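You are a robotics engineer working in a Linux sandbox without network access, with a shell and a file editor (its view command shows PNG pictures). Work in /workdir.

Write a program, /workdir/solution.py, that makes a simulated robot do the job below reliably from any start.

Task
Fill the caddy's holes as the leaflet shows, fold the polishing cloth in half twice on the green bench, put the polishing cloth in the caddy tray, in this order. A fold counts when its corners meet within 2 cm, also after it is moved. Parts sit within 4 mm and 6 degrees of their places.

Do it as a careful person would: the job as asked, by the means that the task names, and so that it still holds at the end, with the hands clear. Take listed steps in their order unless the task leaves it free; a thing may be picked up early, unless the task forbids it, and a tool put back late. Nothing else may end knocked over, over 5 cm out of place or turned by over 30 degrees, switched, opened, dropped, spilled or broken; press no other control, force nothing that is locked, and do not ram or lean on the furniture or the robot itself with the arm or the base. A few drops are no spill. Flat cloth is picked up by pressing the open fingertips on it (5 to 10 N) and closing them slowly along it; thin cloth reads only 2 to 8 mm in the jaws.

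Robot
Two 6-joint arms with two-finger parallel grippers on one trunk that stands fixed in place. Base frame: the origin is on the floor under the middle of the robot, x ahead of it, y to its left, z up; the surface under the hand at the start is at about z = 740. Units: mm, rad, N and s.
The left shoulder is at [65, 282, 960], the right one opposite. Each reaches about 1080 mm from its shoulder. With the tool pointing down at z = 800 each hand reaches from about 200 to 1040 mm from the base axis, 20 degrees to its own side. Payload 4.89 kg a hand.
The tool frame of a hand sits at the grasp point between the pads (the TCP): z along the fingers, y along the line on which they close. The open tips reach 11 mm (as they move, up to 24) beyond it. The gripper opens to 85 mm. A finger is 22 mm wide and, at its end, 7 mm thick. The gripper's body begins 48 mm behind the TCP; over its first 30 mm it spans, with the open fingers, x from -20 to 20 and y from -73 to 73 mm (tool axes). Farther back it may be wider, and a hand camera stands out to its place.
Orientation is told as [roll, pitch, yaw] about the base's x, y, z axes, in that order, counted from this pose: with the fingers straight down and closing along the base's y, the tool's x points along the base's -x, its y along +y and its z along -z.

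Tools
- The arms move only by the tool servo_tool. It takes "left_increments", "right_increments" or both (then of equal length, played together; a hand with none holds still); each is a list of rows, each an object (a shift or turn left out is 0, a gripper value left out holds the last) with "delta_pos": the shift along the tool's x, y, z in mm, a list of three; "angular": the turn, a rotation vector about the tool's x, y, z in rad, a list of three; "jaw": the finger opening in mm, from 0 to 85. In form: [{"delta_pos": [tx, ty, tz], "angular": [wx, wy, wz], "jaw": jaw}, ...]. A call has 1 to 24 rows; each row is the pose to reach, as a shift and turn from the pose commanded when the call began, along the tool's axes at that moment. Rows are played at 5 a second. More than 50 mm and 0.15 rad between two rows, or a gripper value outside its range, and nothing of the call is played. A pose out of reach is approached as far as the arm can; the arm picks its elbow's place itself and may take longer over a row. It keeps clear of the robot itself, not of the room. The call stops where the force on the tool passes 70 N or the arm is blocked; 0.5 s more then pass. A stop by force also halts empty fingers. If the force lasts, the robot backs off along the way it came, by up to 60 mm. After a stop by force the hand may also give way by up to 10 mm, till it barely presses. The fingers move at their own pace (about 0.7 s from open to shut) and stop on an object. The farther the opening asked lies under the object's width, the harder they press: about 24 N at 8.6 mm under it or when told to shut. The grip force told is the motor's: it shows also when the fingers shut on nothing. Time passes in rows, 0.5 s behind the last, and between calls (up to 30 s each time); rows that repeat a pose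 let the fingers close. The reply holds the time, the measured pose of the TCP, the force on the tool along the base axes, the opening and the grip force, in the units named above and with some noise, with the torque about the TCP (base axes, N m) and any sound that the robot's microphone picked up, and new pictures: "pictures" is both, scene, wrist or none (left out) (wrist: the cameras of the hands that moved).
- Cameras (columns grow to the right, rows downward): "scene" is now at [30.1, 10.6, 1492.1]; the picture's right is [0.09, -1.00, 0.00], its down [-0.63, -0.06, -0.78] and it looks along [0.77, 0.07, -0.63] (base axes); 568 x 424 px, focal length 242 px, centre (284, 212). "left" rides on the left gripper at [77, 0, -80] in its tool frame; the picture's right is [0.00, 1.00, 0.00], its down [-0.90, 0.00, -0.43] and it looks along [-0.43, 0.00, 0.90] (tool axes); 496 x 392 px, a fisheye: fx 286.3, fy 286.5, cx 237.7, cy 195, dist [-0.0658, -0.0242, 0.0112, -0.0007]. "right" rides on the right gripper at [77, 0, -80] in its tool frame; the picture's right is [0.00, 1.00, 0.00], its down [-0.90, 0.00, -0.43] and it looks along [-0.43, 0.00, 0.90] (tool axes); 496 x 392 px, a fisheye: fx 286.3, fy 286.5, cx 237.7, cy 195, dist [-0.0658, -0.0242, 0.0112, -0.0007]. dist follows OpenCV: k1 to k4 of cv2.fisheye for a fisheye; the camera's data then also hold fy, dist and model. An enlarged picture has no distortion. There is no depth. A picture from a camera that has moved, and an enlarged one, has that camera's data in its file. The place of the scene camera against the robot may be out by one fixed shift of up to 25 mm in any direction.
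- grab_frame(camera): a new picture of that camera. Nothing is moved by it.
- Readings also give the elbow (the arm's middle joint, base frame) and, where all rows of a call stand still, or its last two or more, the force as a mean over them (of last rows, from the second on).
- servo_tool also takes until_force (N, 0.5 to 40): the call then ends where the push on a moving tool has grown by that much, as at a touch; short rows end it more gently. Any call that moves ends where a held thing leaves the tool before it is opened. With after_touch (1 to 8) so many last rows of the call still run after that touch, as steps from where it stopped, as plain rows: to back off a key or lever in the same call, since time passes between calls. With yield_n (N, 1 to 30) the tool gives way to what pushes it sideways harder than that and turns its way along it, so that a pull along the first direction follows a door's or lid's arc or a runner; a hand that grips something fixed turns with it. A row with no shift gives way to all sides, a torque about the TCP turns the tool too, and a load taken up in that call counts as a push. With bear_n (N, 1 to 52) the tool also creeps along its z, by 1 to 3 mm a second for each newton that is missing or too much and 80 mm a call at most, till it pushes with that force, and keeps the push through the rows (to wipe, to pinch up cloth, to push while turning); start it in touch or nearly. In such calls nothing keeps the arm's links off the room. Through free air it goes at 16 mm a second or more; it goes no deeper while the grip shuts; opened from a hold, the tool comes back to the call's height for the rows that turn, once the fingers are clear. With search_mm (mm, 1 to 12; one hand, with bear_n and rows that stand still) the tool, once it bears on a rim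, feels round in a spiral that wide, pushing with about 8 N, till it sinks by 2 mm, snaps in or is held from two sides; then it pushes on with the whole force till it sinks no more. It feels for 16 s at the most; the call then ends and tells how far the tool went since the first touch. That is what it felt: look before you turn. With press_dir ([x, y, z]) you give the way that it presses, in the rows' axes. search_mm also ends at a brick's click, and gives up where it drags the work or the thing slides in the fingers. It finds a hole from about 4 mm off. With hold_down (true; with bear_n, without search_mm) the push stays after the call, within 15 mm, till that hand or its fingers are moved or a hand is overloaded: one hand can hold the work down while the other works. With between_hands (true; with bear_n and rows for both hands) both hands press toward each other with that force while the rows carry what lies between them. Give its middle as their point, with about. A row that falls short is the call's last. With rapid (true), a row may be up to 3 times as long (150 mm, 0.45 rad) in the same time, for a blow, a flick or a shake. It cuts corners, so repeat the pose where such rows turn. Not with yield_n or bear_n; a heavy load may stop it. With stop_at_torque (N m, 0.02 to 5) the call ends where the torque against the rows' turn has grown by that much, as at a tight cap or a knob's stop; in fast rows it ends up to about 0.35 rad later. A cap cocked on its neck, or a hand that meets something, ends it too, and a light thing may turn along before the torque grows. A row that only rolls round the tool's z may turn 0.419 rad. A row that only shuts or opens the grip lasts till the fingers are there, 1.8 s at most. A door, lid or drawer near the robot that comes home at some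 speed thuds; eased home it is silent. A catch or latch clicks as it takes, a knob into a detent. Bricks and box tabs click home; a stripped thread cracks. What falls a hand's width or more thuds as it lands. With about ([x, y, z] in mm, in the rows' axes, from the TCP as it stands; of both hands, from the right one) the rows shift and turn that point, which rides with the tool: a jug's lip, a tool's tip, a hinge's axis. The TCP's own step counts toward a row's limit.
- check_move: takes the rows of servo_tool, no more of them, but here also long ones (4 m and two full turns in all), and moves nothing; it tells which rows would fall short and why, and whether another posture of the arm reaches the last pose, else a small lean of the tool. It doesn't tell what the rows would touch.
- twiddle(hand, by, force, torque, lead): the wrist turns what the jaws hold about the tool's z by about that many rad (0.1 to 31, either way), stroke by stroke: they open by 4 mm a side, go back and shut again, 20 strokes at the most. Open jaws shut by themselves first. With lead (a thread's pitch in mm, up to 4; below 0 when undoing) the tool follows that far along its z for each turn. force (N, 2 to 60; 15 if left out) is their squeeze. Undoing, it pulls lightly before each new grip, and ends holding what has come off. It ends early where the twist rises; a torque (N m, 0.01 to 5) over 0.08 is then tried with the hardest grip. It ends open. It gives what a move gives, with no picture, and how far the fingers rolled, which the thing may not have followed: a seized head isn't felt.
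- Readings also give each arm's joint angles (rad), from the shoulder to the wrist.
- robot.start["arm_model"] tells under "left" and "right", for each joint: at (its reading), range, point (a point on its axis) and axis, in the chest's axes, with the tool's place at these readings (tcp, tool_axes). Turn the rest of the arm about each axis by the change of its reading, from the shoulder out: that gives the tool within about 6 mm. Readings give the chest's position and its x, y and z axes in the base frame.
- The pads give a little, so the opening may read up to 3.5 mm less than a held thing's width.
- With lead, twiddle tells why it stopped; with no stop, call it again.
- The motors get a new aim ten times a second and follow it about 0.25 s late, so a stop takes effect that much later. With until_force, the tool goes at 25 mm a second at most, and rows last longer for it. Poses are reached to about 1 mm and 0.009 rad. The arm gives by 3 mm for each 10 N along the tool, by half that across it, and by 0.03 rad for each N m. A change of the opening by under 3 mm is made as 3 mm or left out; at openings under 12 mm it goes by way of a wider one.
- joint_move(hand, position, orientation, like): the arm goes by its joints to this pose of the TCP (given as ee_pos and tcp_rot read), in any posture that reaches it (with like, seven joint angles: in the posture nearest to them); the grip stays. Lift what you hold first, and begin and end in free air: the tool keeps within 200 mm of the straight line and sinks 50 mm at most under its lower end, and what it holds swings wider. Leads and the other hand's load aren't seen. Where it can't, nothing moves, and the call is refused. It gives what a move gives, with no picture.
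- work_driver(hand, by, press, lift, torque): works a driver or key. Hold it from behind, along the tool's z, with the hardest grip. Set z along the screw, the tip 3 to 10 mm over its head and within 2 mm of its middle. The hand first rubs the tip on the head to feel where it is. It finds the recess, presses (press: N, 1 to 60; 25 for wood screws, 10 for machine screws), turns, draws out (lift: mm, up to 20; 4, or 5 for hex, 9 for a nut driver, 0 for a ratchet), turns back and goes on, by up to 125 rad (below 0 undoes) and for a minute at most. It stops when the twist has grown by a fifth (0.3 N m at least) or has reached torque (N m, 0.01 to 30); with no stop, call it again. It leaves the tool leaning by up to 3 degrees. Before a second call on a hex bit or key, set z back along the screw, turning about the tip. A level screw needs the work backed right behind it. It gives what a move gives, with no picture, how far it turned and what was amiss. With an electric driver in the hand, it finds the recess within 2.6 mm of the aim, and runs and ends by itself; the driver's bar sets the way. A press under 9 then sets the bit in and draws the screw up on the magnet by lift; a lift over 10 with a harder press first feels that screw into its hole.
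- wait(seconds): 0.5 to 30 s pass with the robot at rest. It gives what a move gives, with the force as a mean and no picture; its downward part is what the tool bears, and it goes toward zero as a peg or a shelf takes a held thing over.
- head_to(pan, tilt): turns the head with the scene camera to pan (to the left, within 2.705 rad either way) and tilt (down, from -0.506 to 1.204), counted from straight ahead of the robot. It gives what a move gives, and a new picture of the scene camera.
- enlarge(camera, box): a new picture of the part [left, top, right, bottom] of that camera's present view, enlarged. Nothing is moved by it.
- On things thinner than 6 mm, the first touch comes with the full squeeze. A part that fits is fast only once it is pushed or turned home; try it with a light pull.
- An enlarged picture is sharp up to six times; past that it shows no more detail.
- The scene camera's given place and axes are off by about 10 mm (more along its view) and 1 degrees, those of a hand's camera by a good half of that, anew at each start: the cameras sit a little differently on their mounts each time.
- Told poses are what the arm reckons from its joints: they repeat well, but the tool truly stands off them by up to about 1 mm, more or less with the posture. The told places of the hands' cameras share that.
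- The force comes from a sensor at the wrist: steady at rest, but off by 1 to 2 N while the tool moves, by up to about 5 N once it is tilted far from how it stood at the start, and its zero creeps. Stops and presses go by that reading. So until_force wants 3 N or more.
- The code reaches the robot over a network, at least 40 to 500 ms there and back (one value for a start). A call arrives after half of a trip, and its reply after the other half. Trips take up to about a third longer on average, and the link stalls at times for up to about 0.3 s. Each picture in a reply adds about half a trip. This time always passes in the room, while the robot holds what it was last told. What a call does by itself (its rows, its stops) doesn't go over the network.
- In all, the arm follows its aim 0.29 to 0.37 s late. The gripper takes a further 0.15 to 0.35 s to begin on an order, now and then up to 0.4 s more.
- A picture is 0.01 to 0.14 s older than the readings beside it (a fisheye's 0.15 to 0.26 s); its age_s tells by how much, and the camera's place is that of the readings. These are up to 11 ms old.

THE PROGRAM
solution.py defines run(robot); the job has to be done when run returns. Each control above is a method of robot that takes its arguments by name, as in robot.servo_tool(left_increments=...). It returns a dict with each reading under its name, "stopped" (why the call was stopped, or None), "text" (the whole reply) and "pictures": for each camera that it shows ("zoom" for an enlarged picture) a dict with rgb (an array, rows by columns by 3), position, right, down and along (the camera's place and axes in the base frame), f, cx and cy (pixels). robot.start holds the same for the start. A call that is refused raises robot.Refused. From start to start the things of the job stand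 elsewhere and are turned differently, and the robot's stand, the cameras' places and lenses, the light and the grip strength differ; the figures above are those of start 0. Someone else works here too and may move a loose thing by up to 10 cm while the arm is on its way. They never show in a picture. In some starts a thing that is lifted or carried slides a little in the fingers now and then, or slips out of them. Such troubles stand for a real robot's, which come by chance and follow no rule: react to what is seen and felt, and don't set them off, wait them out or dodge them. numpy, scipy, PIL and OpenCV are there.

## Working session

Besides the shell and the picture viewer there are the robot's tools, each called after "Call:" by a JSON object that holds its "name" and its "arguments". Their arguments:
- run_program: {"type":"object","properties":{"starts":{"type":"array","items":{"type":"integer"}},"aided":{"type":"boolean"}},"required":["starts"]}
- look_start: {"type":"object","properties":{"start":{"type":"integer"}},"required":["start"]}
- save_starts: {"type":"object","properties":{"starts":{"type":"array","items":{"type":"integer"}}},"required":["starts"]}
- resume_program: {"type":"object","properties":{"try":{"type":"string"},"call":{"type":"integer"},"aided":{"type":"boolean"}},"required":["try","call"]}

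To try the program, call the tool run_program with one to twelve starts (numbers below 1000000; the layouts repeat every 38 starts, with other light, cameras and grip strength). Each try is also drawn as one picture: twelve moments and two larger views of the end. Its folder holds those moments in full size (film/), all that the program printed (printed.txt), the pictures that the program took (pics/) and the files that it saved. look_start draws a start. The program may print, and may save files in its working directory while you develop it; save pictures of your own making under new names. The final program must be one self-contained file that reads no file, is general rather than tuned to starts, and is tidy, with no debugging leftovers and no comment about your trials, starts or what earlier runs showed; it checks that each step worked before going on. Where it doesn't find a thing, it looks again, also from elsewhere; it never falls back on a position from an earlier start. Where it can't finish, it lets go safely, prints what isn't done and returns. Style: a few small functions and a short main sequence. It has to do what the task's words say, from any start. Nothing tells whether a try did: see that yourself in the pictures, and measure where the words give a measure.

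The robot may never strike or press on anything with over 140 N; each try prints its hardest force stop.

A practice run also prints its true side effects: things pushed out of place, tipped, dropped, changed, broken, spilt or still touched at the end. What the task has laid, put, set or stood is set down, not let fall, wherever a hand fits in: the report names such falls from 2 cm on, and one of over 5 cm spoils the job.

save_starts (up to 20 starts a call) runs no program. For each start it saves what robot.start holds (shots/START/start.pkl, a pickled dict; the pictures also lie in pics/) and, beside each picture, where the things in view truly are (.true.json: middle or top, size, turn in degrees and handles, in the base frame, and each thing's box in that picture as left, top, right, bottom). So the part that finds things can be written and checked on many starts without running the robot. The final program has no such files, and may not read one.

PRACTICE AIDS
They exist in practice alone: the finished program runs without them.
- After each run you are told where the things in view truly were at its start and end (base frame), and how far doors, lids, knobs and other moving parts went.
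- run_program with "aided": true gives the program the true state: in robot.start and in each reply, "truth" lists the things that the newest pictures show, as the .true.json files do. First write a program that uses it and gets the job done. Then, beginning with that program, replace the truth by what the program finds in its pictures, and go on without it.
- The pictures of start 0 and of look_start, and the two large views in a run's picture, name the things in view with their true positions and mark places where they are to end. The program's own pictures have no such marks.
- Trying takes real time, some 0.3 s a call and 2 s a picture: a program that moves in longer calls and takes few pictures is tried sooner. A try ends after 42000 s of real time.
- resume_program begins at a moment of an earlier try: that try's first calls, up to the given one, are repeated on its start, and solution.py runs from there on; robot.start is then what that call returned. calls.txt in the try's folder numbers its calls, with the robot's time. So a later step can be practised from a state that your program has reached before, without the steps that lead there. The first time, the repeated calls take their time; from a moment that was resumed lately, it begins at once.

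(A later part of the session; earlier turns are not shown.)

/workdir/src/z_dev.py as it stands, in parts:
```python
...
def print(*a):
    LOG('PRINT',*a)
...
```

```bash
cd /workdir && cat src/e_rig.py src/d_calib.py; cat src/z_dev.py src/x_base.py src/x1.py build.sh zl.sh
```

```text
# ---------------------------------------------------------------- the arms

def arm_plane(hand, pose):
    """The heading of the plane in which the arm lies, how far the arm is stretched (at most 817)
    and the way from the wrist to the joint before it."""
    wrist = pose.at((0, 0, -242)) - (60, 420 * SIDE[hand], 960)
    azimuth = heading(wrist) + SIDE[hand] * np.arcsin(134 / max(norm(wrist[:2]), 134))
    lateral = turn(azimuth)[:, 1]
    link = -100 * unit(np.cross(pose.R[:, 2], lateral))
    return azimuth, norm(wrist + link + 134 * SIDE[hand] * lateral), link


def angles(hand, pose):
    """Roll, pitch and yaw of a hand; the yaw is the one that the wrist gets to without winding up."""
    roll, pitch, yaw = Rotation.from_matrix(pose.R @ tool(UP).R.T).as_euler("xyz")
    azimuth = arm_plane(hand, pose)[0]
    return np.array([roll, pitch, azimuth + wrap(yaw - azimuth)])


def twist(hand, pose):
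    """How far the wrist is turned from its middle."""
    return abs(wrap(heading(-pose.R[:, 0]) - arm_plane(hand, pose)[0]))


def reaches(hand, pose):
    return arm_plane(hand, pose)[1] < 803 and twist(hand, pose) < 2.7


def leaned(hand, pose):
    """The pose, leant about the fingertips as little as the arm's reach requires."""
    axis = turn(arm_plane(hand, pose)[0])[:, 1]
    for lean in np.arange(0, 0.9, 0.03):
        leant = spun(pose, -lean, axis, (0, 0, tips(0))).shifted(11 * np.sin(lean) * UP)
        if reaches(hand, leant):
            break
    return leant


def tips(jaw):
    """How far the fingertips reach beyond the TCP."""
    return 24 - 13 * (jaw / 85) ** 3


def body(hand, pose, jaw):
    """A hand with its camera and wrist, taken as a few balls: (centres, radii)."""
    end = tips(jaw)
    balls = np.array([(0, 0, -242, 56), (0, 0, -242, 54), (0, 0, -170, 45), (0, 0, -115, 42), (0, 0, -72, 24),
                      (86, 0, -98, 34)]
                     + [(x, side * y, z, r) for side in (-1, 1) for x, y, z, r in (
                         (-6, jaw / 2 + 4, end - 5, 5), (6, jaw / 2 + 4, end - 5, 5),
                         (0, jaw / 2 + 9, end - 25, 12), (0, jaw / 2 + 16, end - 50, 18), (0, 48, -66, 22))])
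    centres = pose.at(balls[:, :3])
    centres[0] += arm_plane(hand, pose)[2]
    return centres, balls[:, 3]


def clearance(hand, pose, jaw, points):
    """The least gap between a hand and the points."""
    centres, radii = body(hand, pose, jaw)
    return (norm(centres[:, None] - points, axis=2).min(1) - radii).min()


def apart(poses, jaw):
    """The least gap between the two hands."""
    (a, radii), (b, _) = (body(hand, poses[hand], jaw) for hand in HANDS)
    return (norm(a[:, None] - b, axis=2) - radii - radii[:, None]).min()


class Rig:
    """The robot, with its latest readings."""

    def __init__(self, robot):
        self.robot, self.now = robot, dict(robot.start)
        self.mounts = {hand: np.zeros(6) for hand in HANDS}
        self.grips = {}

    def call(self, control, **arguments):
        try:
            reply = getattr(self.robot, control)(**arguments)
        except self.robot.Refused as refusal:
            raise Trouble(f"the robot refused: {refusal}") from refusal
        self.now.update(reply)
        return reply

    def pose(self, hand):
        R = Rotation.from_euler("xyz", self.now[hand + "_tcp_rot"]).as_matrix()
        return Pose(np.array(self.now[hand + "_ee_pos"], float), R @ tool(UP).R)

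    def width(self, hand):
        return self.now[hand + "_grip_width"]

    def rows(self, rows, **options):
        return self.call("servo_tool", **{hand + "_increments": rows[hand] for hand in rows}, **options)

    def jaws(self, hands, openings, **options):
        self.rows({hand: [{"jaw": float(w)} for w in openings] for hand in hands}, **options)

    def move(self, routes, step=45, jaw=None, **options):
        """Takes the hands in step through their lists of poses. Tells whether a touch ended the move."""
        bases = {hand: self.pose(hand) for hand in routes}
        stops = np.array([[np.r_[pose.p, angles(hand, pose)] for pose in [bases[hand], *route]]
                          for hand, route in routes.items()]).swapaxes(0, 1)
        path = []
        for a, b in zip(stops, stops[1:]):
            count = max(norm((b - a)[:, :3], axis=1).max() / step, np.abs(b - a)[:, 3:].sum(1).max() / 0.14)
            path += list(np.linspace(a, b, int(count) + 2)[1:])
        for first in range(0, len(path), 24):
            rows = {}
            for k, (hand, base) in enumerate(bases.items()):
                poses = [Pose(q[k, :3], Rotation.from_euler("xyz", q[k, 3:]).as_matrix() @ tool(UP).R)
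                         for q in path[first:first + 24]]
                rows[hand] = [{"delta_pos": base.local(pose.p).tolist(),
                               "angular": Rotation.from_matrix(base.R.T @ pose.R).as_rotvec().tolist(),
                               **({} if jaw is None else {"jaw": float(jaw)})} for pose in poses]
                bases[hand] = poses[-1]
            stopped = self.rows(rows, **options)["stopped"]
            if stopped and "until_force" in options:
                return True
            if stopped:
                raise Trouble(stopped)
        return False

    def rise(self, hands, by, step=30):
        self.move({hand: [self.pose(hand).shifted(by * UP)] for hand in hands}, step)

    def views(self, hands):
        """Pictures from these hands' cameras, taken once they are at rest."""
        pictures = self.rows({hand: [{}] for hand in hands}, pictures="wrist")["pictures"]
        return [View(pictures[hand], self.mounts[hand]) for hand in hands]

    def view(self, hand):
        return self.views([hand])[0]


def parked(hand):
    return tool((540, 520 * SIDE[hand], 1120))


def approach(rig, poses, jaw=85):
    """Brings open hands down to these poses from above; a hand that has none gets out of the way."""
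    routes = {hand: [parked(hand)] * 2 for hand in HANDS}
    for hand, pose in poses.items():
        here = rig.pose(hand).p
        above = pose.shifted(0.25 * (here - pose.p))
        routes[hand] = [Pose(xyz(above.p, max(above.p[2], BENCH + 190)), pose.R), pose]
    rig.move(routes, jaw=jaw)


# ---------------------------------------------------------------- the hand cameras' mounts

def landmarks(view):
    """Small marks on and near the bench: their places, lines of sight and descriptors."""
    centre, cells, cell = view.cast(view.eye + 600 * view.axes[2] - 350 * UP, BENCH), 410, 0.8
    clear = np.zeros(view.rgb.shape[:2], np.uint8)  # of the lens's rim and of the fingers
    clear[8:235, 40:-50] = clear[235:360, 175:325] = 1
    gray = cv2.cvtColor(view.plan(centre, cells, cell), cv2.COLOR_RGB2GRAY)
    sift = cv2.SIFT_create(nfeatures=1500, contrastThreshold=0.008, enable_precise_upscale=True)
    found = {k.pt: k.size for k in sift.detect(gray, view.plan(centre, cells, cell, clear))}
    marks, looks = sift.compute(gray, [cv2.KeyPoint(*at, size, 0) for at, size in found.items() if size < 14])
    places = np.array([centre + xyz((np.array(k.pt[::-1]) - cells) * cell) for k in marks])
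    return places, unit((places - view.eye) @ view.axes.T), looks


def same_marks(a, b):
    """The lines of sight of those landmarks that two pictures share."""
    unlike = (a[2] ** 2).sum(1)[:, None] + (b[2] ** 2).sum(1) - 2 * a[2] @ b[2].T
    unlike[norm(a[0][:, None] - b[0], axis=2) > 40] = 1e9
    partner = unlike.argmin(1)
    first, second = np.partition(unlike, 1, axis=1)[:, :2].T
    sure = (first < 0.55 * second) & (first < 250 ** 2)
    sure &= unlike.argmin(0)[partner] == np.arange(len(partner))
    return zip(a[1][sure], b[1][partner[sure]])


def fit_mounts(shots):
    """The mounts that make the shots (hand, picture) agree, and how many marks then do."""
    marks = [landmarks(View(picture)) for _, picture in shots]
    pairs = [(i, j, *rays) for i, j in itertools.combinations(range(len(shots)), 2)
             for rays in same_marks(marks[i], marks[j])]
    i, j, rays_i, rays_j = map(np.array, zip(*pairs))

    def gaps(mounts):
        """How far the two sights of each mark pass each other, and their parallax at the bench."""
        views = [View(picture, mounts.reshape(2, 6)[HANDS.index(hand)]) for hand, picture in shots]
        eyes, axes = np.array([v.eye for v in views]), np.array([v.axes for v in views])
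        a, b = np.einsum("ni,nij->nj", rays_i, axes[i]), np.einsum("ni,nij->nj", rays_j, axes[j])
        gap = (eyes[i] + a * (BENCH - eyes[i, 2:]) / a[:, 2:]
               - eyes[j] - b * (BENCH - eyes[j, 2:]) / b[:, 2:])
        across = unit(np.cross(a, eyes[j] - eyes[i]) * (1, 1, 0))
        return (gap * across).sum(1), np.cross(gap, across)[:, 2]

    usual, mounts = np.tile([5, 5, 5, 0.01, 0.01, 0.01], 2), np.zeros(12)
    for scale, flat in ((4, 0), (1.5, 0), (0.6, 1)):
        def misfit(m):
            return np.r_[(np.array(gaps(m)).T * (1, flat)).ravel(), 0.3 * m / usual]
        mounts = least_squares(misfit, mounts, loss="cauchy", f_scale=scale, x_scale=usual).x
    return dict(zip(HANDS, mounts.reshape(2, 6))), int((np.abs(gaps(mounts)[0]) < 1).sum())


def calibrate(rig):
    """Finds how the hand cameras really sit, from views of the bench out of several poses."""
    for aside in (0, 50):
        shots = []
        for x, y, z, yaw, pitch in ((720, 230, 1130, 0, 0), (740, 260, 960, 1.4, 0), (780, 230, 940, 0, 0.35),
                                    (740, 200, 960, -1.4, 0), (640, 230, 930, 0, -0.35)):
            rig.move({hand: [tool((x - aside, side * (y + aside), z), side * yaw, pitch)]
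                      for hand, side in SIDE.items()}, jaw=85)
            shots += [(hand, view.picture) for hand, view in zip(HANDS, rig.views(HANDS))]
        rig.mounts, agreeing = fit_mounts(shots)
        if agreeing > 300:
            return
    raise Trouble("the hand cameras' pictures do not agree")


import time as _time, pickle as _pickle, builtins as _b, traceback as _tb
np.set_printoptions(precision=1,suppress=True,linewidth=200)
_log=open('log.txt','w')
def LOG(*a):
    _b.print(*[round(float(x),2) if isinstance(x,(float,np.floating)) else x for x in a],file=_log,flush=True)
def print(*a):
    LOG('PRINT',*a)
TRUTH={}
class _Spy:
    def __init__(s,robot):
        s._r=robot;s.start=robot.start;s.Refused=robot.Refused;s.n=0;s.t0=_time.time();s.last={}
        s.see(robot.start)
    def see(s,r):
        for t in r.get('truth') or []:
            TRUTH[t['name']]=t
            if 'centre' not in t: continue
            if 'own_corners' in t:
                d=(np.array(t['own_corners']).astype(int).tolist(),t['lies_open'],t['top_z'])
            else: d=(t['centre'],t.get('yaw'),t.get('tilt'))
            if s.last.get(t['name'])!=d: LOG('      TRUE',t['name'],*d)
            s.last[t['name']]=d
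    def __getattr__(s,name):
        def f(**k):
            try: r=getattr(s._r,name)(**k)
            except s.Refused as e:
                LOG('REFUSED',name,e);raise
            s.n+=1
            hs=[h for h in HANDS if h+'_increments' in k]
            o={a:b for a,b in k.items() if 'increments' not in a and a!='press_dir'}
            extra=[l for l in r['text'].split('\n') if not l.startswith(('left_','right_','chest','head','time_s','left joints','right joints','truth')) and 'has an f' not in l]
            LOG(f"  #{s.n} {name[:5]} t={r.get('time_s')}/{_time.time()-s.t0:.0f}",*[f"{h[0].upper()}{len(k[h+'_increments'])} {r[h+'_ee_pos']} {np.degrees(r[h+'_tcp_rot']).round().astype(int)} F{r[h+'_wrist_force']} w{r[h+'_grip_width']} g{r[h+'_gripper_force']:.0f}".replace(', ',' ') for h in hs],o or '',*[e.replace('the force on the tool changed by as much as was asked','touch').replace("; the commanded pose now lies on the row's line, as far along as the tool got",'')[:230] for e in extra])
            s.see(r)
            return r
        return f
_run=run
def run(robot):
    spy=_SC['spy']=_Spy(robot)
    try: _run(spy)
    except Exception: LOG('CRASH',_tb.format_exc());_b.print('CRASH',_tb.format_exc()[-70:])
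    _b.print('real',round(_time.time()-spy.t0))
_fit_mounts=fit_mounts
def fit_mounts(shots):
    r=_fit_mounts(shots);LOG('mounts',r);_pickle.dump(r[0],open('mounts.pkl','wb'));return r
_SC={}
def ZOOM(rig,P,half=250):
    if 'c' not in _SC: _SC['c']=View(rig.call('grab_frame',camera='scene')['pictures']['scene'])
    c=_SC['c'];P=np.array(P,float);u,v=c.pixels(P);r=half*c.picture['f']/((P-c.eye)@c.axes[2])
    im=rig.call('enlarge',camera='scene',box=[int(max(0,u-r*1.33)),int(max(0,v-r)),int(min(568,u+r*1.33)),int(min(424,v+r))])['pictures']['zoom']['rgb']
    cv2.imwrite(f'my_{rig.robot.n:04d}z.jpg',im[...,::-1])
_sheet_in=sheet_in
def sheet_in(view,centre,*a):
    _SC['v']=view,centre;return _sheet_in(view,centre,*a)
def _mark(view,c,N,cell,corners):
    im=view.plan(c,N,cell)[::-1,::-1,::-1].copy()
    px=lambda p:(int(N-(p[1]-c[1])/cell),int(N-(p[0]-c[0])/cell))
    for k in corners:
        cv2.line(im,px(k.p),px(k.p-20*cell*k.inward),(255,255,255),2);cv2.putText(im,f'{k.doubt:.0f}',px(k.p+cell*(-24*k.inward+(-6,10,0))),0,0.7,(255,255,255),2)
    t=TRUTH.get('polishing cloth')
    if t:
        for i,p in enumerate(t['own_corners']): cv2.circle(im,px(p),3,(0,0,255),-1);cv2.putText(im,str(i),px(np.array(p)+0.15*(c-p)),0,0.7,(0,0,200),2)
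    return im
def SHEET(rig,sheet):
    view,centre=_SC['v'];c=xyz((sheet.outline.min(0)+sheet.outline.max(0))/2,centre[2]);N=260
    im=_mark(view,c,N,1.0,[k for k in sheet.corners if k.doubt<95])
    cv2.putText(im,f'{sheet.cover:.2f}',(5,N*2-72),0,0.8,(255,255,255),2)
    cv2.imwrite(f'my_{rig.robot.n:04d}s.jpg',im[65:-65])
    LOG('SHEET',sheet.cover,*[f'({k.p[0]:.0f},{k.p[1]:.0f}) d{k.doubt:.0f}' for k in sheet.corners if k.doubt<95])
def CLOSE(view,point,near):
    _SC['k']=_SC.get('k',0)+1
    cv2.imwrite(f'my_{_SC["spy"].n:04d}_{_SC["k"]:02d}c.jpg',_mark(view,xyz(point,742),160,0.4,near)[40:-40])
    t=TRUTH.get('polishing cloth')
    LOG('CLOSE',point[:2],*[f'({k.p[0]:.0f},{k.p[1]:.0f}) d{k.doubt:.0f} off{np.sort(norm((np.array(t["own_corners"])-k.p)[:,:2],axis=1))[:2].round() if t else 0}' for k in near])
def own():
    return np.array(TRUTH['polishing cloth']['own_corners'],float)
def inward(C,k):
    return unit((unit(C[(k+1)%4]-C[k])+unit(C[k-1]-C[k]))*(1,1,0))
def hz(rig,h,P,half):
    c=rig.view(h);P=np.array(P,float);u,v=c.pixels(P);r=half*c.picture['f']/norm(P-c.eye)
    im=rig.call('enlarge',camera=h,box=[int(max(0,u-r*1.33)),int(max(0,v-r)),int(min(496,u+r*1.33)),int(min(392,v+r))])['pictures']['zoom']['rgb']
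    cv2.imwrite(f'my_{rig.robot.n:04d}h.jpg',im[...,::-1])
def hv(rig,hs=HANDS):
    for h,v in zip(hs,rig.views(hs)): cv2.imwrite(f'my_{rig.robot.n:04d}{h[0]}.jpg',v.rgb[110:380,60:420,::-1])
def tr(f,*a,**k):
    try: return f(*a,**k)
    except Trouble as t: LOG('TROUBLE',t)
def mounts(rig,run):
    rig.mounts=_pickle.load(open(f'/workdir/runs/{run}/mounts.pkl','rb'))
def resumed(robot,run):
    rig=Rig(robot);rig.call('wait',seconds=0.5);mounts(rig,run)
    a,b=_pickle.load(open(f'/workdir/runs/{run}/site.pkl','rb'))
    return rig,Site(*a),Pose(*b)
def run(robot):
    rig,site,caddy=resumed(robot,'038_start6')
    stack = fold_twice(rig, site)
    stow(rig, site, caddy, stack)
#!/bin/bash
# build.sh main.py -> development build
cd /workdir; cat src/a_head.py src/b_models.py src/c_view.py src/e_rig.py src/d_calib.py src/f_parts.py "$@" src/z_dev.py > solution.py; python3 -m py_compile solution.py; date
#!/bin/bash
# latest run (or $R): log and my pictures.  zl.sh cols height width [from]
cd /workdir; R=${R:-$(ls runs | sort -n | tail -1)}; echo $R; awk -v a=${A:-0} '/^  #/{n=substr($1,2)+0} n>=a' runs/$R/log.txt | grep -v -e 'TRUE [^p]' -e 'TRUE polishing caddy' -e enlar -e grab_ -e "'pictures'" | sed -E 's/      TRUE polishing cloth/   T/; s/servo t=[0-9.]+\/[0-9]+ //; s/([0-9]{2,})\.[0-9]+/\1/g; s/, /,/g; s/np.float64//g; /until|bear/!s/ F\[[^]]*\]//g; s/\[ *-?[01] +-?[01] +(-?[0-9]+)\]/a\1/g; s/ g[0-9]+//g; s/\]\] .*/]]/' | cut -c1-${3:-170} | uniq | grep -v "${X:-^$}"
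K=${K-z} python3 dev/my.py ${R%%_*} ${1:-6} ${2:-225} ${R##*start}:${4:-0}:; date
```

```bash
cd /workdir && cat src/f_parts.py; cat dev/my.py; ls runs | tail -20
```

```text
# ---------------------------------------------------------------- surveying the bench

MAP, MAP_CELLS, MAP_CELL = np.array([800.0, 0.0, BENCH]), 140, 5.0
MAP_POINTS = MAP + np.dstack([*np.mgrid[-MAP_CELLS:MAP_CELLS + 1, -MAP_CELLS:MAP_CELLS + 1],
                              np.zeros((2 * MAP_CELLS + 1,) * 2)]) * MAP_CELL
LOOKOUTS = ((720, 220, 1200), (800, 150, 1060), (760, 430, 1100), (600, 160, 1080))
FOUND = 0.62  # the least fit of a thing that is really there

Scene = namedtuple("Scene", "places seated bare cloth")


def colours(plan, least=0.32):
    """Masks of the bare bench and of yellow. The bench's own colour is the reference for both."""
    red, green, blue = np.moveaxis(np.log(cv2.GaussianBlur(plan, None, 0.7) + np.float32(8)), 2, 0)
    lit = plan.max(2) > 45
    greenness, yellowness = green - red, green - blue
    bench = lit & (greenness > np.percentile(greenness[lit], 92) - 0.12)
    greenness, yellowness = (c - np.median(c[bench]) for c in (greenness, yellowness))
    return lit & (greenness > -0.17) & (np.abs(yellowness) < 0.2), lit & (yellowness > least) & (greenness < -0.2)


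def tidy(mask, size):
    """The mask without gaps and specks under this size."""
    kernel = np.ones((size, size), np.uint8)
    closed = cv2.morphologyEx(mask.astype(np.uint8), cv2.MORPH_CLOSE, kernel)
    return cv2.morphologyEx(closed, cv2.MORPH_OPEN, kernel)


def hole(part, caddy):
    return Pose(caddy.at((part.hole, RACK, FLOOR)), caddy.R)


def fallen_stances(part):
    """The ways in which a part may lie on its side, with its middle over the origin."""
    size = np.vstack([points for points, _ in part.shape]).max(0)
    stances = [Pose(np.array([-size[2] / 2, 0, size[0]]), turn(np.pi / 2, (0, 1, 0))),
               Pose(np.array([0, size[2] / 2, size[1]]), turn(np.pi / 2, (1, 0, 0)))]
    return stances if part.period else stances[:1]


def find(views, thing, last):
    """A thing's pose on the bench, or None. It is first sought where it was last seen."""
    def attempts():
        if last is not None:
            yield best_fit(refine(view, thing, last, (3, 1.5)) for view in views)
        yield best_fit(search(view, thing, view.eye + (150, 0, 0), 260) for view in views)
        if thing is not CADDY:
            yield best_fit(search(view, thing, view.eye + (150, 0, 0), 260, fallen_stances(thing))
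                           for view in views)
    return next((pose for fit, pose in attempts() if fit > FOUND), None)


def is_seated(views, part, caddy, last):
    """Whether a part shows in its hole. A poorer sight will do if it was felt to go in there."""
    place = hole(part, caddy)
    showing = [(np.maximum(points, (-np.inf, -np.inf, RIM - FLOOR)), colour) for points, colour in part.shape]
    fit, pose = best_fit(match(view, showing, place, 12, 1.5, ground) for view in views for ground in (WOOD, GREEN))
    felt = last is not None and norm(last.p - place.p) < 15
    return fit > (0.45 if felt else 0.58) and norm(pose.p - place.p) < 7


def survey(rig, known, wanted):
    """Looks over the bench, from further places if need be, till the caddy and the wanted parts are found."""
    places, seated, masks = {}, set(), []
    for x, y, z in LOOKOUTS:
        rig.move({hand: [tool((x, side * y, z))] for hand, side in SIDE.items()}, jaw=85)
        views = rig.views(HANDS)
        masks += [colours(view.plan(MAP, MAP_CELLS, MAP_CELL)) for view in views]
        for thing in (CADDY, *PARTS):
            if thing.name in places:
                continue
            last = known.get(thing.name)
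            if CADDY.name in places and is_seated(views, thing, places[CADDY.name], last):
                seated.add(thing.name)
                places[thing.name] = hole(thing, places[CADDY.name])
            elif (pose := find(views, thing, last)) is not None:
                places[thing.name] = pose
        if all(thing.name in places for thing in (CADDY, *wanted)):
            known.update(places)
            bare, yellow = np.any(masks, 0)
            return Scene(places, seated, tidy(bare, 3), tidy(yellow & ~bare, 3))
    raise Trouble("not found: " + ", ".join(t.name for t in (CADDY, *wanted) if t.name not in places))


# ---------------------------------------------------------------- planning a part's move

Grasp = namedtuple("Grasp", "pose width cost")  # the pose is the hand's, in the part's frame
Plan = namedtuple("Plan", "cost hand grasp source target")


def joined(outer, inner):
    return Pose(outer.at(inner.p), outer.R @ inner.R)


def relative(outer, pose):
    return Pose(outer.local(pose.p), outer.R.T @ pose.R)


def skin(thing):
    """Points all over a thing."""
    if thing is CADDY:
        return np.array([(x, y, RIM) for x in range(-110, 111, 10) for y in range(-150, 151, 10)
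                         if abs(x) > 100 or not -145 < y < 65])
    rims = [np.split(points, 2) if np.ptp(points[:, 2]) else (points, np.roll(points, 1, 0))
            for points, _ in thing.shape]
    return np.vstack([np.linspace(a, b, 4)[:, ::len(a) // 12 or 1].reshape(-1, 3) for a, b in rims])


def obstacles(scene, but=None):
    """Points on the cloth, the caddy and the parts."""
    heap = MAP_POINTS[::3, ::3][scene.cloth[::3, ::3] > 0] + 30 * UP
    if but is not None:
        heap = heap[norm(heap - scene.places[but.name].p, axis=1) > 60]
    return np.vstack([heap] + [scene.places[thing.name].at(skin(thing)) for thing in (CADDY, *PARTS)
                               if thing is not but and thing.name in scene.places])


def grasps(part, pose):
    """Ways to hold a part: leaning helps the reach, and lets a fallen part be stood up."""
    sides = [(0, part.width)] + ([(np.pi / 2, 36)] if part.period else [])
    leans = (0, -10, 10, -20, 20, -30, 30, -40, 40) if upright(pose) else (-45, 45, -60, 60, -35, 35)
    for (yaw, width), lean in itertools.product(sides, leans):
        for back in (0,) if upright(pose) else (0, 8, 17):
            hand = tool((0, 0, part.grip * (1 if upright(pose) else 0.75)), yaw, np.radians(lean))
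            yield Grasp(Pose(hand.at((0, 0, -back)), hand.R), width, abs(lean) / 4 + back / 2)


def best_stance(hand, part, pose, grasp, jaw, points):
    """Of a part's like-looking poses, the one at which this grasp suits the arm best: (cost, pose)."""
    options = [(np.inf, pose)]
    for angle in np.arange(0, 2 * np.pi, part.period or (np.pi / 12 if upright(pose) else np.pi)):
        stance = Pose(pose.p, pose.R @ turn(angle))
        held = joined(stance, grasp.pose)
        if held.R[2, 2] < -0.45 and abs(held.R[2, 1]) < 0.1 and reaches(hand, held.shifted(70 * UP)):
            centres, radii = body(hand, held, jaw)
            gap = min(clearance(hand, held, jaw, points), 4 * (centres[:, 2] - radii - BENCH).min())
            options.append((2 * twist(hand, held) ** 2 + max(14 - gap, 0) + 20 * max(1 - gap, 0), stance))
    return min(options, key=lambda option: option[0])


def relay_spot(scene, part):
    """A bare place that both hands reach, where a part can be stood and taken up afresh."""
    own = norm(MAP_POINTS - scene.places[part.name].p, axis=2) < 45
    room = cv2.distanceTransform(scene.bare | own, cv2.DIST_L2, 5) * MAP_CELL
    far = np.hypot(MAP_POINTS[..., 0] - 60, np.abs(MAP_POINTS[..., 1]) + 420)
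    merit = np.minimum(room, 85) - 0.5 * np.maximum(far - 870, 0) - 0.02 * np.abs(far - 800)
    return MAP_POINTS[np.unravel_index(merit.argmax(), merit.shape)]


def plan_move(scene, part, target, into_hole):
    """The cheapest way for either hand to take the part to the target."""
    points, source, plans = obstacles(scene, part), scene.places[part.name], []
    for hand, grasp in itertools.product(HANDS, grasps(part, source)):
        if into_hole and (grasp.width != part.width or grasp.cost > 5):
            continue
        take, start = best_stance(hand, part, source, grasp, min(grasp.width + 24, 85), points)
        put, end = best_stance(hand, part, target, grasp, grasp.width + 10, points) if take < np.inf else (0, None)
        plans.append(Plan(take + put + grasp.cost, hand, grasp, start, end))
    return min(plans, key=lambda plan: plan.cost, default=Plan(np.inf, *[None] * 4))


# ---------------------------------------------------------------- moving a part

def highest(hand, pose, z):
    """The pose raised towards z, as far as the arm reaches."""
    while pose.p[2] < z and reaches(hand, pose.shifted(5 * UP)):
        pose = pose.shifted(5 * UP)
    return pose


def sight(rig, hand, part, pose):
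    """The part's pose from close by."""
    fit, pose = refine(rig.view(hand), part, pose, (3, 1))
    if fit < 0.45:
        raise Trouble(f"the {part.name} is not where it was")
    return pose


def pick(rig, part, plan):
    """Closes the hand on the part and gives the part's pose in the hand's frame."""
    hand, grasp = plan.hand, plan.grasp
    approach(rig, {hand: highest(hand, joined(plan.source, grasp.pose), BENCH + 155)})
    pose = sight(rig, hand, part, plan.source)
    rig.move({hand: [joined(pose, grasp.pose).shifted(65 * UP)]}, jaw=min(grasp.width + 24, 85))
    pose = sight(rig, hand, part, pose)
    held = joined(pose, grasp.pose)
    if rig.move({hand: [held.shifted(60 * UP), held]}, 10, until_force=6):
        raise Trouble(f"the hand met something on its way down to the {part.name}")
    fit, closer = refine(rig.view(hand), part, pose, (1.5, 0.6))
    LOG('closer',fit,closer.p-pose.p)
    if fit > 0.45:
        pose = closer
        rig.move({hand: [joined(pose, grasp.pose)]})
    rig.jaws([hand], [grasp.width + 8, grasp.width + 3, grasp.width - 2, grasp.width - 12])
    if abs(rig.width(hand) + 1 - grasp.width) > 4:
        raise Trouble(f"the {part.name} is not in the jaws")
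    inside = relative(rig.pose(hand), pose)
    squared = turn(-heading((inside.R @ grasp.pose.R)[:, 0])) if part.period else np.eye(3)
    return Pose(inside.p * (1, 0, 1), squared @ inside.R)  # the jaws centre it and square it up


def holding(target, inside):
    """The hand's pose that puts a held part at the target."""
    R = target.R @ inside.R.T
    return Pose(target.p - R @ inside.p, R)


def carry(rig, scene, part, plan, inside, goal):
    """Takes the held part over to the goal, no higher than what is in the way requires."""
    hand, points = plan.hand, obstacles(scene, part)
    start, end = rig.pose(hand), holding(goal, inside)
    way = np.linspace(start.p, end.p, 30)
    near = norm(points[:, None, :2] - way[:, :2], axis=2).min(1)
    top = max(points[near < 60, 2].max(initial=BENCH), points[near < 115, 2].max(initial=BENCH) - 60)
    z = max(top + part.grip + 16, end.p[2])
    over = [highest(hand, pose, z) for pose in (start, end)]
    rig.move({hand: [over[0]]}, 20)
    rig.move({hand: [over[1], end]}, 35)
    if abs(rig.width(hand) + 1 - plan.grasp.width) > 4:
        raise Trouble(f"the {part.name} has slipped from the jaws")


def let_go(rig, hand, width):
    rig.jaws([hand], [width + 3, min(width + 12, 85)])
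    rig.move({hand: [highest(hand, rig.pose(hand), BENCH + 165)]}, 25)


def insert(rig, scene, part, plan, inside):
    """Lines the held part up with its hole and lowers it till it stands on the hole's floor."""
    hand, caddy = plan.hand, scene.places[CADDY.name]
    in_caddy = relative(caddy, plan.target)
    for _ in range(3):
        view = rig.view(hand)
        fit, caddy = refine(view, CADDY, caddy, (2, 0.7))
        if fit < 0.2:
            raise Trouble("the caddy is not where it was")
        LOG('caddy fit',fit,caddy.p,np.degrees(heading(caddy.R[:,0])))
        pose = joined(rig.pose(hand), inside)
        f2, p2 = match(view, part.shape, pose, 6, 0.6, WOOD)
        LOG('in hand fit',f2,p2.p-pose.p)
        seat = holding(joined(caddy, in_caddy), inside)
        rig.move({hand: [seat.shifted(26 * UP)]}, 10)
        rig.move({hand: [seat.shifted(25 * UP)]})
        rig.move({hand: [seat.shifted(-4 * UP)]}, 2, until_force=4)
        LOG('depth',rig.pose(hand).p-seat.p)
        short = rig.pose(hand).p[2] - seat.p[2]
        if short > 3:
            feeling = {"search_mm": 4} if short > 16 else {}
            rig.rows({hand: [{}] * 8}, bear_n=8, press_dir=(-UP @ seat.R).tolist(), **feeling)
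            LOG('searched',rig.pose(hand).p-seat.p)
        if rig.pose(hand).p[2] < seat.p[2] + 9:
            return
        rig.move({hand: [seat.shifted(34 * UP)]}, 10)
    raise Trouble(f"the {part.name} does not go into its hole")


def move_part(rig, scene, part):
    """Puts the part in its hole or, if no hand can do that in one go, on a place in between.
    Gives its new pose."""
    plan = plan_move(scene, part, hole(part, scene.places[CADDY.name]), True)
    direct = plan.cost < 60
    if not direct:
        spot = relay_spot(scene, part)
        plan = min((plan_move(scene, part, Pose(spot, turn(yaw)), False)
                    for yaw in np.arange(0, part.period + 1e-6, np.pi / 4)), key=lambda plan: plan.cost)
    LOG('plan',part.name,direct,plan.cost,plan.hand,plan.grasp.cost,plan.source.p,plan.target and plan.target.p)
    if plan.cost == np.inf:
        raise Trouble(f"the {part.name} is out of reach")
    inside = pick(rig, part, plan)
    carry(rig, scene, part, plan, inside, plan.target.shifted((36 if direct else 14) * UP))
    if direct:
        insert(rig, scene, part, plan, inside)
    else:
        rig.move({plan.hand: [holding(plan.target.shifted(-10 * UP), inside)]}, 2, until_force=4)
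    let_go(rig, plan.hand, plan.grasp.width)
    return plan.target


def withdraw(rig):
    """Sets down whatever the hands hold and lifts them clear."""
    for hand in HANDS:
        if rig.now[hand + "_gripper_force"] > 5 and rig.width(hand) > 1:
            here = rig.pose(hand)
            rig.move({hand: [Pose(xyz(here.p, BENCH + 20), here.R)]}, 4, until_force=4)
        let_go(rig, hand, min(rig.width(hand) + 3, 82))


def fill_caddy(rig, known):
    for _ in range(6 * len(PARTS)):
        scene = survey(rig, known, PARTS)
        left = [part for part in PARTS if part.name not in scene.seated]
        if not left:
            return scene
        try:
            known[left[0].name] = move_part(rig, scene, left[0])
        except Trouble as trouble:
            print(f"Trying again: {trouble}")
            withdraw(rig)
    raise Trouble(f"the {left[0].name} is not in its hole")


# my.py run cols height starts...   : montage of my_*.jpg, one band per start
import sys,glob,cv2,numpy as np,os
run,cols,H=sys.argv[1],int(sys.argv[2]),int(sys.argv[3]);W=H*4//3;rows=[]
for s in sys.argv[4:]:
    s,*f=s.split(':');sl=slice(*[int(x) if x else None for x in f]) if f else slice(None)
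    ims=[]
    for f in sorted(glob.glob(f'/workdir/runs/{run}_start{s}/my_*{os.environ.get("K","")}.jpg'))[sl]:
        im=cv2.resize(cv2.imread(f),(W,H),interpolation=cv2.INTER_AREA);cv2.putText(im,s+'#'+f.split('my_')[1][:4].lstrip('0'),(3,14),0,0.5,(255,255,255),1);ims.append(im)
    if os.environ.get('PACK'): rows+=ims;continue
    ims+=[np.zeros((H,W,3),np.uint8)]*(-len(ims)%cols)
    rows+=ims
rows+=[np.zeros((H,W,3),np.uint8)]*(-len(rows)%cols)
cv2.imwrite('/workdir/view/a.png',np.vstack([np.hstack(rows[i:i+cols]) for i in range(0,len(rows),cols)]))
033_start2
034_start2
035_start2
036_start9
037_start9
038_start1
038_start11
038_start13
038_start14
038_start16
038_start17
038_start20
038_start25
038_start31
038_start6
038_start7
038_start8
039_start6
040_start6
041_start6
```

```bash
cd /workdir && sed -n '/folding the cloth/,$p' old/g_cloth_v2.py; python3 - <<'E'
import json
d=json.load(open([f for f in __import__('glob').glob('shots/6/**/*scene*.true.json',recursive=True)][0]))
for t in (d if isinstance(d,list) else d.get('things',d)): print(str(t)[:700])
E
```

```text
# ---------------------------------------------------------------- folding the cloth

def fold(rig, site, frame, span, inset):
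    """Lays the hanging cloth half down, with its free end at the frame's origin, and brings the held
    corners back onto the free ones. Gives these."""
    angle = heading(frame.R[:, 0])
    back = (site.front - 45 - frame.p[0]) / np.cos(angle) + 150 * np.tan(angle)
    walk(rig, frame, span, ((back, CLOTH + 25), (back, CLOTH - 60), (53, CLOTH - 60), (143, 143), (111, 141), (63, 95)), 25)
    ends = {hand: frame.at((0, side * (span / 2 + 8), 0)) for hand, side in SIDE.items()}
    ZOOM(rig, frame.at((60, 0, 20)), 150)
    for within, way in ((60, ((35, 40),)), (20, ((15, 22), (0.7 * inset - 6, 8)))):
        free = {hand: corner_near(view, site, ends[hand], within) for hand, view in zip(HANDS, rig.views(HANDS))}
        LOG('FREE',*[frame.local(c.p) for c in free.values()],span)
        ends = {hand: corner.p for hand, corner in free.items()}
        edge = ends["left"] - ends["right"]
        frame = Pose(xyz(ends["right"] + edge / 2, BENCH), turn(heading(edge) - np.pi / 2))
        walk(rig, frame, span + 8, way, 15)
    release(rig, HANDS, 28)
    ZOOM(rig, frame.at((60, 0, 0)), 130)
    return free


def fold_twice(rig, site):
    frame = Pose(np.array([site.front + 115, site.right + 205, BENCH]), turn(-np.pi / 6))
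    ends = fold(rig, site, frame, spread(rig, site), 5)
    sheet = see_cloth(rig, site, "left", frame.at((75, 0, 0)))
    crease = ends["right"].p + np.cross(ends["left"].p - ends["right"].p, UP) / 2
    pinch(rig, site, {hand: min(sheet.corners, key=lambda corner: norm(corner.p - point))
                      for hand, point in zip(HANDS, (ends["right"].p, crease))}, 11)
    frame = Pose(np.array([site.front + 35, site.right + 85, BENCH]), np.eye(3))
    span = span_of(rig) - 3
    hang(rig, frame.at((0, 0, CLOTH + 25)), span)
    ends = fold(rig, site, frame, span, 11)
    sheet = see_cloth(rig, site, "left", frame.at((75, 0, 0)))
    return min(sheet.corners, key=lambda corner: norm(corner.p - ends["left"].p))


def tray_route(site, caddy):
    """The right hand's way of trailing the folded cloth along that diagonal of the tray which suits best."""
    options = []
    for angle in np.radians([45, 135, 225, 315]):
        frame = joined(caddy, Pose(np.array(TRAY), turn(angle)))
        way = [fingertips(frame.at((x, 0, z)), heading(frame.R[:, 0]))
               for x, z in ((90, 240), (105, 195), (20, 110), (-95, 12))]
        route = [leaned("right", pose) for pose in way]
        gap = min(clearance("right", pose, 28, site.points) for pose in route)
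        leans = [np.arccos(min(-pose.R[2, 2], 1)) for pose in route]
        options.append((max(12 - gap, 0) + 10 * leans[-1] + 3 * max(leans) + twist("right", route[-1])
                        + 50 * sum(not reaches("right", pose) for pose in route), route))
    LOG('TRAY',[round(o[0],1) for o in options])
    return min(options, key=lambda option: option[0])[1]


def stow(rig, site, caddy, stack):
    """Takes the folded cloth by its four corners and lays it in the tray."""
    route = tray_route(site, caddy)
    pinch(rig, site, {"right": stack}, 15)
    here = rig.pose("right")
    lift = [here.shifted(x * stack.inward + z * UP) for x, z in ((30, 70), (120, 190), (120, 340))]
    rig.move({"right": [leaned("right", pose) for pose in lift + [route[0].shifted(100 * UP)]]}, 35)
    ZOOM(rig, route[0].p, 160)
    rig.move({"right": route}, 20)
    release(rig, ["right"], 28)
    ZOOM(rig, caddy.at(TRAY), 110)
    see_cloth(rig, site, "right", caddy.at(TRAY))


{'name': 'polishing caddy', 'centre': [736.0, -304.0, 754.0], 'size': [220.0, 303.0, 28.0], 'yaw': -68.0, 'tilt': 0, 'foot_top_z': [740.0, 768.0], 'box': [290, 168, 370, 229]}
{'name': 'shellac bottle', 'centre': [687.0, 294.0, 798.0], 'size': [44.0, 44.0, 116.0], 'yaw': 48.0, 'tilt': 0, 'foot_top_z': [740.0, 856.0], 'box': [180, 195, 198, 221]}
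{'name': 'oil dropper', 'centre': [812.0, -75.0, 791.0], 'size': [28.0, 28.0, 102.0], 'yaw': 28.0, 'tilt': 0, 'foot_top_z': [740.0, 842.0], 'box': [273, 173, 279, 192]}
{'name': 'beeswax jar', 'centre': [905.0, 169.0, 767.0], 'size': [56.0, 56.0, 54.0], 'yaw': -59.0, 'tilt': 0, 'foot_top_z': [740.0, 794.0], 'box': [217, 170, 231, 185]}
{'name': 'cork block', 'centre': [791.0, 4.0, 762.0], 'size': [36.0, 70.0, 45.0], 'yaw': -143.0, 'tilt': 0, 'foot_top_z': [740.0, 785.0], 'box': [251, 182, 268, 200]}
{'name': 'polishing cloth', 'centre': [615.0, 138.0, 759.0], 'corners': [[576.0, 34.0, 741.0], [663.0, 49.0, 741.0], [645.0, 236.0, 748.0], [593.0, 246.0, 748.0]], 'top_z': 812.0, 'own_corners': [[590.0, 236.0, 741.0], [662.0, 181.0, 744.0], [576.0, 34.0, 741.0], [648.0, 73.0, 758.0]], 'lies_open': 0.2, 'box': [201, 212, 258, 236]}
{'name': 'green bench', 'top': [878.0, -120.0, 740.0], 'size': [1180.0, 682.0], 'yaw': -90.0}
{'name': 'caddy tray', 'top': [699.0, -318.0, 746.0], 'size': [202.0, 207.0], 'yaw': -68.0}
```

```bash
cd /workdir && grep -h SITE runs/038_*/log.txt; R=041_start6 ./zl.sh 6 225 150 | cut -c1-150 | head -90
```

```text
SITE 537.0 -90
SITE 537.0 43.81
SITE 587.0 -58.43
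SITE 592.0 -90
SITE 587.0 22.51
SITE 592.0 -32.83
SITE 637.0 -64.84
SITE 537.0 -59.25
SITE 542.0 -31.75
041_start6
   T [[870,-15,764],[635,-41,741],[641,246,747],[908,189,756]]
  #1 wait t=397/2 {'seconds': 0.5}
  #2 L1 [723 125 1173] [  0   6 -13] w44 
SHEET 0.8 (883,-7) d11 (864,-41) d9 (641,246) d0 (913,189) d0 (636,-41) d17 (866,91) d91
  #4 R2 [863 -20 773] a45 w18 
   T [[904,-11,749],[635,-41,741],[641,246,747],[908,189,756]]
  #5 R8 [863 -21 908] a45 w18 
   T [[904,-10,749],[635,-41,741],[641,246,747],[908,189,756]]
  #6 L17 [671 213 851] a-46 w44 R17 [540 -519 1121] a0 w18 
CLOSE [640 246. ] (641,244) d0 off[  2. 272.]
  #8 L6 [649 234 765] a-47 w29 
   T [[904,-10,749],[635,-41,741],[640,246,741],[908,189,756]]
  #9 L14 [650 234 765] a-47 F[0.2 0.2 6.7] w1.5 {'bear_n': 7}
   T [[904,-10,749],[632,-36,741],[640,246,746],[906,194,756]]
  #10 R15 [667 -8.8 851] a45 w18 
CLOSE [636 -40] (634,-36) d2 off[  2. 271.]
  #12 R6 [642 -27 766] a45 w30 
   T [[904,-10,749],[631,-36,741],[640,246,746],[906,194,756]]
  #13 R14 [643 -27 765] a45 F[0.1 1.9 6.4] w0.0 {'bear_n': 7}
   T [[898,-23,750],[630,-40,740],[640,246,746],[906,195,756]]
  #14 R6 [646 -23 764] a45 w36 
   T [[898,-23,750],[626,-38,741],[640,246,746],[906,195,755]]
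  #15 R16 [646 -22 765] a44 F[0.5 1.7 6.9] w2.0 {'bear_n': 7}
   T [[893,-31,751],[629,-39,749],[640,246,746],[906,195,755]]
DOUBTS {'left': 0.0,'right': (2.4423002843745536)} ['left','right']
  #16 L12 [567 229 1087] a-45 w1.5 R12 [569 -15 1087] a45 w2.0 
   T [[576,-51,822],[553,-29,1060],[556,241,1069],[630,225,817]]
   T [[574,-49,821],[553,-29,1060],[556,241,1069],[629,228,818]]
   T [[574,-50,821],[553,-29,1060],[556,241,1069],[618,230,816]]
  #19 L2 [566 233 1087] a-45 F[-0.1 -0.2 0.0] w1.5 R2 [570 -19 1087] a45 F[-0.2 0.7 0.4] w2.0 {'until_force': 3}
   T [[577,-51,821],[554,-33,1060],[556,245,1068],[606,232,813]]
SPAN 275 False
  #20 L24 [674 237 999] a-75 w1.5 R24 [550 17 1000] a15 w2.0 
   T [[514,0,737],[529,15,972],[670,252,980],[664,248,741]]
  #21 L11 [687 228 858] a-75 w1.5 R11 [562 8.9 858] a15 w2.0 
   T [[514,-3,743],[541,7,830],[683,244,839],[664,249,741]]
   T [[514,-3,743],[541,7,830],[683,243,839],[664,249,741]]
CLOSE [646 268] (663,247) d0 off[ 2. 20.]
CLOSE [505.   23] (519,-2) d3 off[ 5. 24.]
FREE [ 25.  131   2. ] [  24 -156    2. ] 275
  #24 L24 [599 274 998] a-75 w1.5 R24 [476 54 1000] a15 w2.0 
   T [[462,18,733],[456,52,972],[596,290,980],[582,281,741]]
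  #25 L14 [676 230 857] a-75 w1.5 R14 [552 10 858] a15 w2.0 
   T [[508,-6,737],[532,8,830],[672,246,838],[652,248,741]]
   T [[508,-6,737],[532,8,830],[672,246,839],[652,248,741]]
CLOSE [634 268] (652,246) d0 off[ 2. 20.]
CLOSE [493  23] (512,-5) d5 off[ 4. 24.]
FREE [ 25 130   2. ] [  30 -157.     2. ] 275
  #28 L4 [681 214 802] a-74 w1.5 R4 [559 -11 803] a16 w2.0 
   T [[508,-6,738],[539,-14,775],[678,229,783],[652,248,741]]
   T [[508,-6,737],[539,-13,775],[678,229,784],[652,248,741]]
CLOSE [650 244. ] (652,247) d0 off[ 1. 32.]
CLOSE [513  -3.3] (511,-7) d1 off[ 3. 29.]
FREE [ -0.4 144   2. ] [  -0.4 -145    2. ] 275
  #30 L4 [650 231 772] a-74 w1.5 R4 [527 4.3 773] a16 w2.0 
   T [[502,-3,730],[508,1,745],[647,247,753],[653,248,741]]
  #31 L2 [650 231 772] a-74 w17 R2 [527 4.4 773] a16 w18 
   T [[501,0,732],[508,2,736],[638,247,747],[653,248,741]]
  #32 L8 [650 231 907] a-74 w17 R8 [528 3.2 909] a16 w18 
   T [[501,0,733],[506,6,733],[638,247,747],[653,248,741]]
  #34 L13 [686 69 1171] [  0   8 -18] w17 R13 [538 -520 1117] a0 w18 
SHEET 0.44 (639,243) d5 (765,185) d17 (511,3) d28
  #36 L9 [553 5.8 852] a18 w17 R9 [539 -520 1119] a0 w18 
CLOSE [510  -6.8] (502,-1) d0 off[2. 8.]
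FRONT 528 537
  #38 L24 [455 4.7 748] [ 52   0 -90] w54 
  #39 L6 [505 3.0 756] [ 52   0 -90] w54 
  #41 L5 [505 3.1 758] [ 52   0 -90] w2.4 
   T [[515,0,750],[519,9,748],[637,248,746],[653,248,741]]
  #42 R15 [593 -9.0 852] a83 w18 
CLOSE [587 -54] (590,-53) d104 off[92. 94.]
  #44 R6 [591 -41 766] a85 w29 
  #45 R14 [591 -41 767] a85 F[-1.4 1.6 7.3] w7.7 {'bear_n': 7}
   T [[515,0,750],[519,9,748],[639,247,745],[656,247,741]]
  #46 L12 [562 152 1082] [  52    0 -150] w2.4 R12 [564 68 1089] a45 w1.5 
   T [[565,143,1074],[575,144,1071],[619,234,828],[621,211,810]]
   T [[565,143,1074],[575,144,1071],[620,231,827],[621,209,810]]
  #48 L24 [601 110 897] [  52    0 -120] w2.4 R24 [647 38 907] a75 w1.5 
   T [[609,103,890],[616,109,887],[520,165,691],[506,120,685]]
  #49 L4 [551 81 850] [  52    0 -120] w2.4 R4 [595 8.9 859] a75 w1.5 
   T [[558,74,843],[566,80,840],[520,165,691],[506,120,685]]
CLOSE [505.   59] (530,18) d37 off[62. 71.]
CLOSE [555 -28] (528,7) d3 off[74. 83.]
FREE [0.9 2.5 2. ] [-6.6 -6.7  2. ] 93
  #52 L24 [568 103 930] [  52    0 -120] w2.4 R24 [614 31 939] a75 w1.5 
   T [[575,96,923],[583,102,920],[530,176,683],[513,135,671]]
  #53 L7 [529 80 851] [  52    0 -120] w2.4 R7 [575 9.5 860] a75 w1.5 
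   T [[536,73,844],[544,79,841],[530,176,667],[510,134,658]]
   T [[536,73,844],[544,79,841],[530,176,667],[511,134,658]]
```

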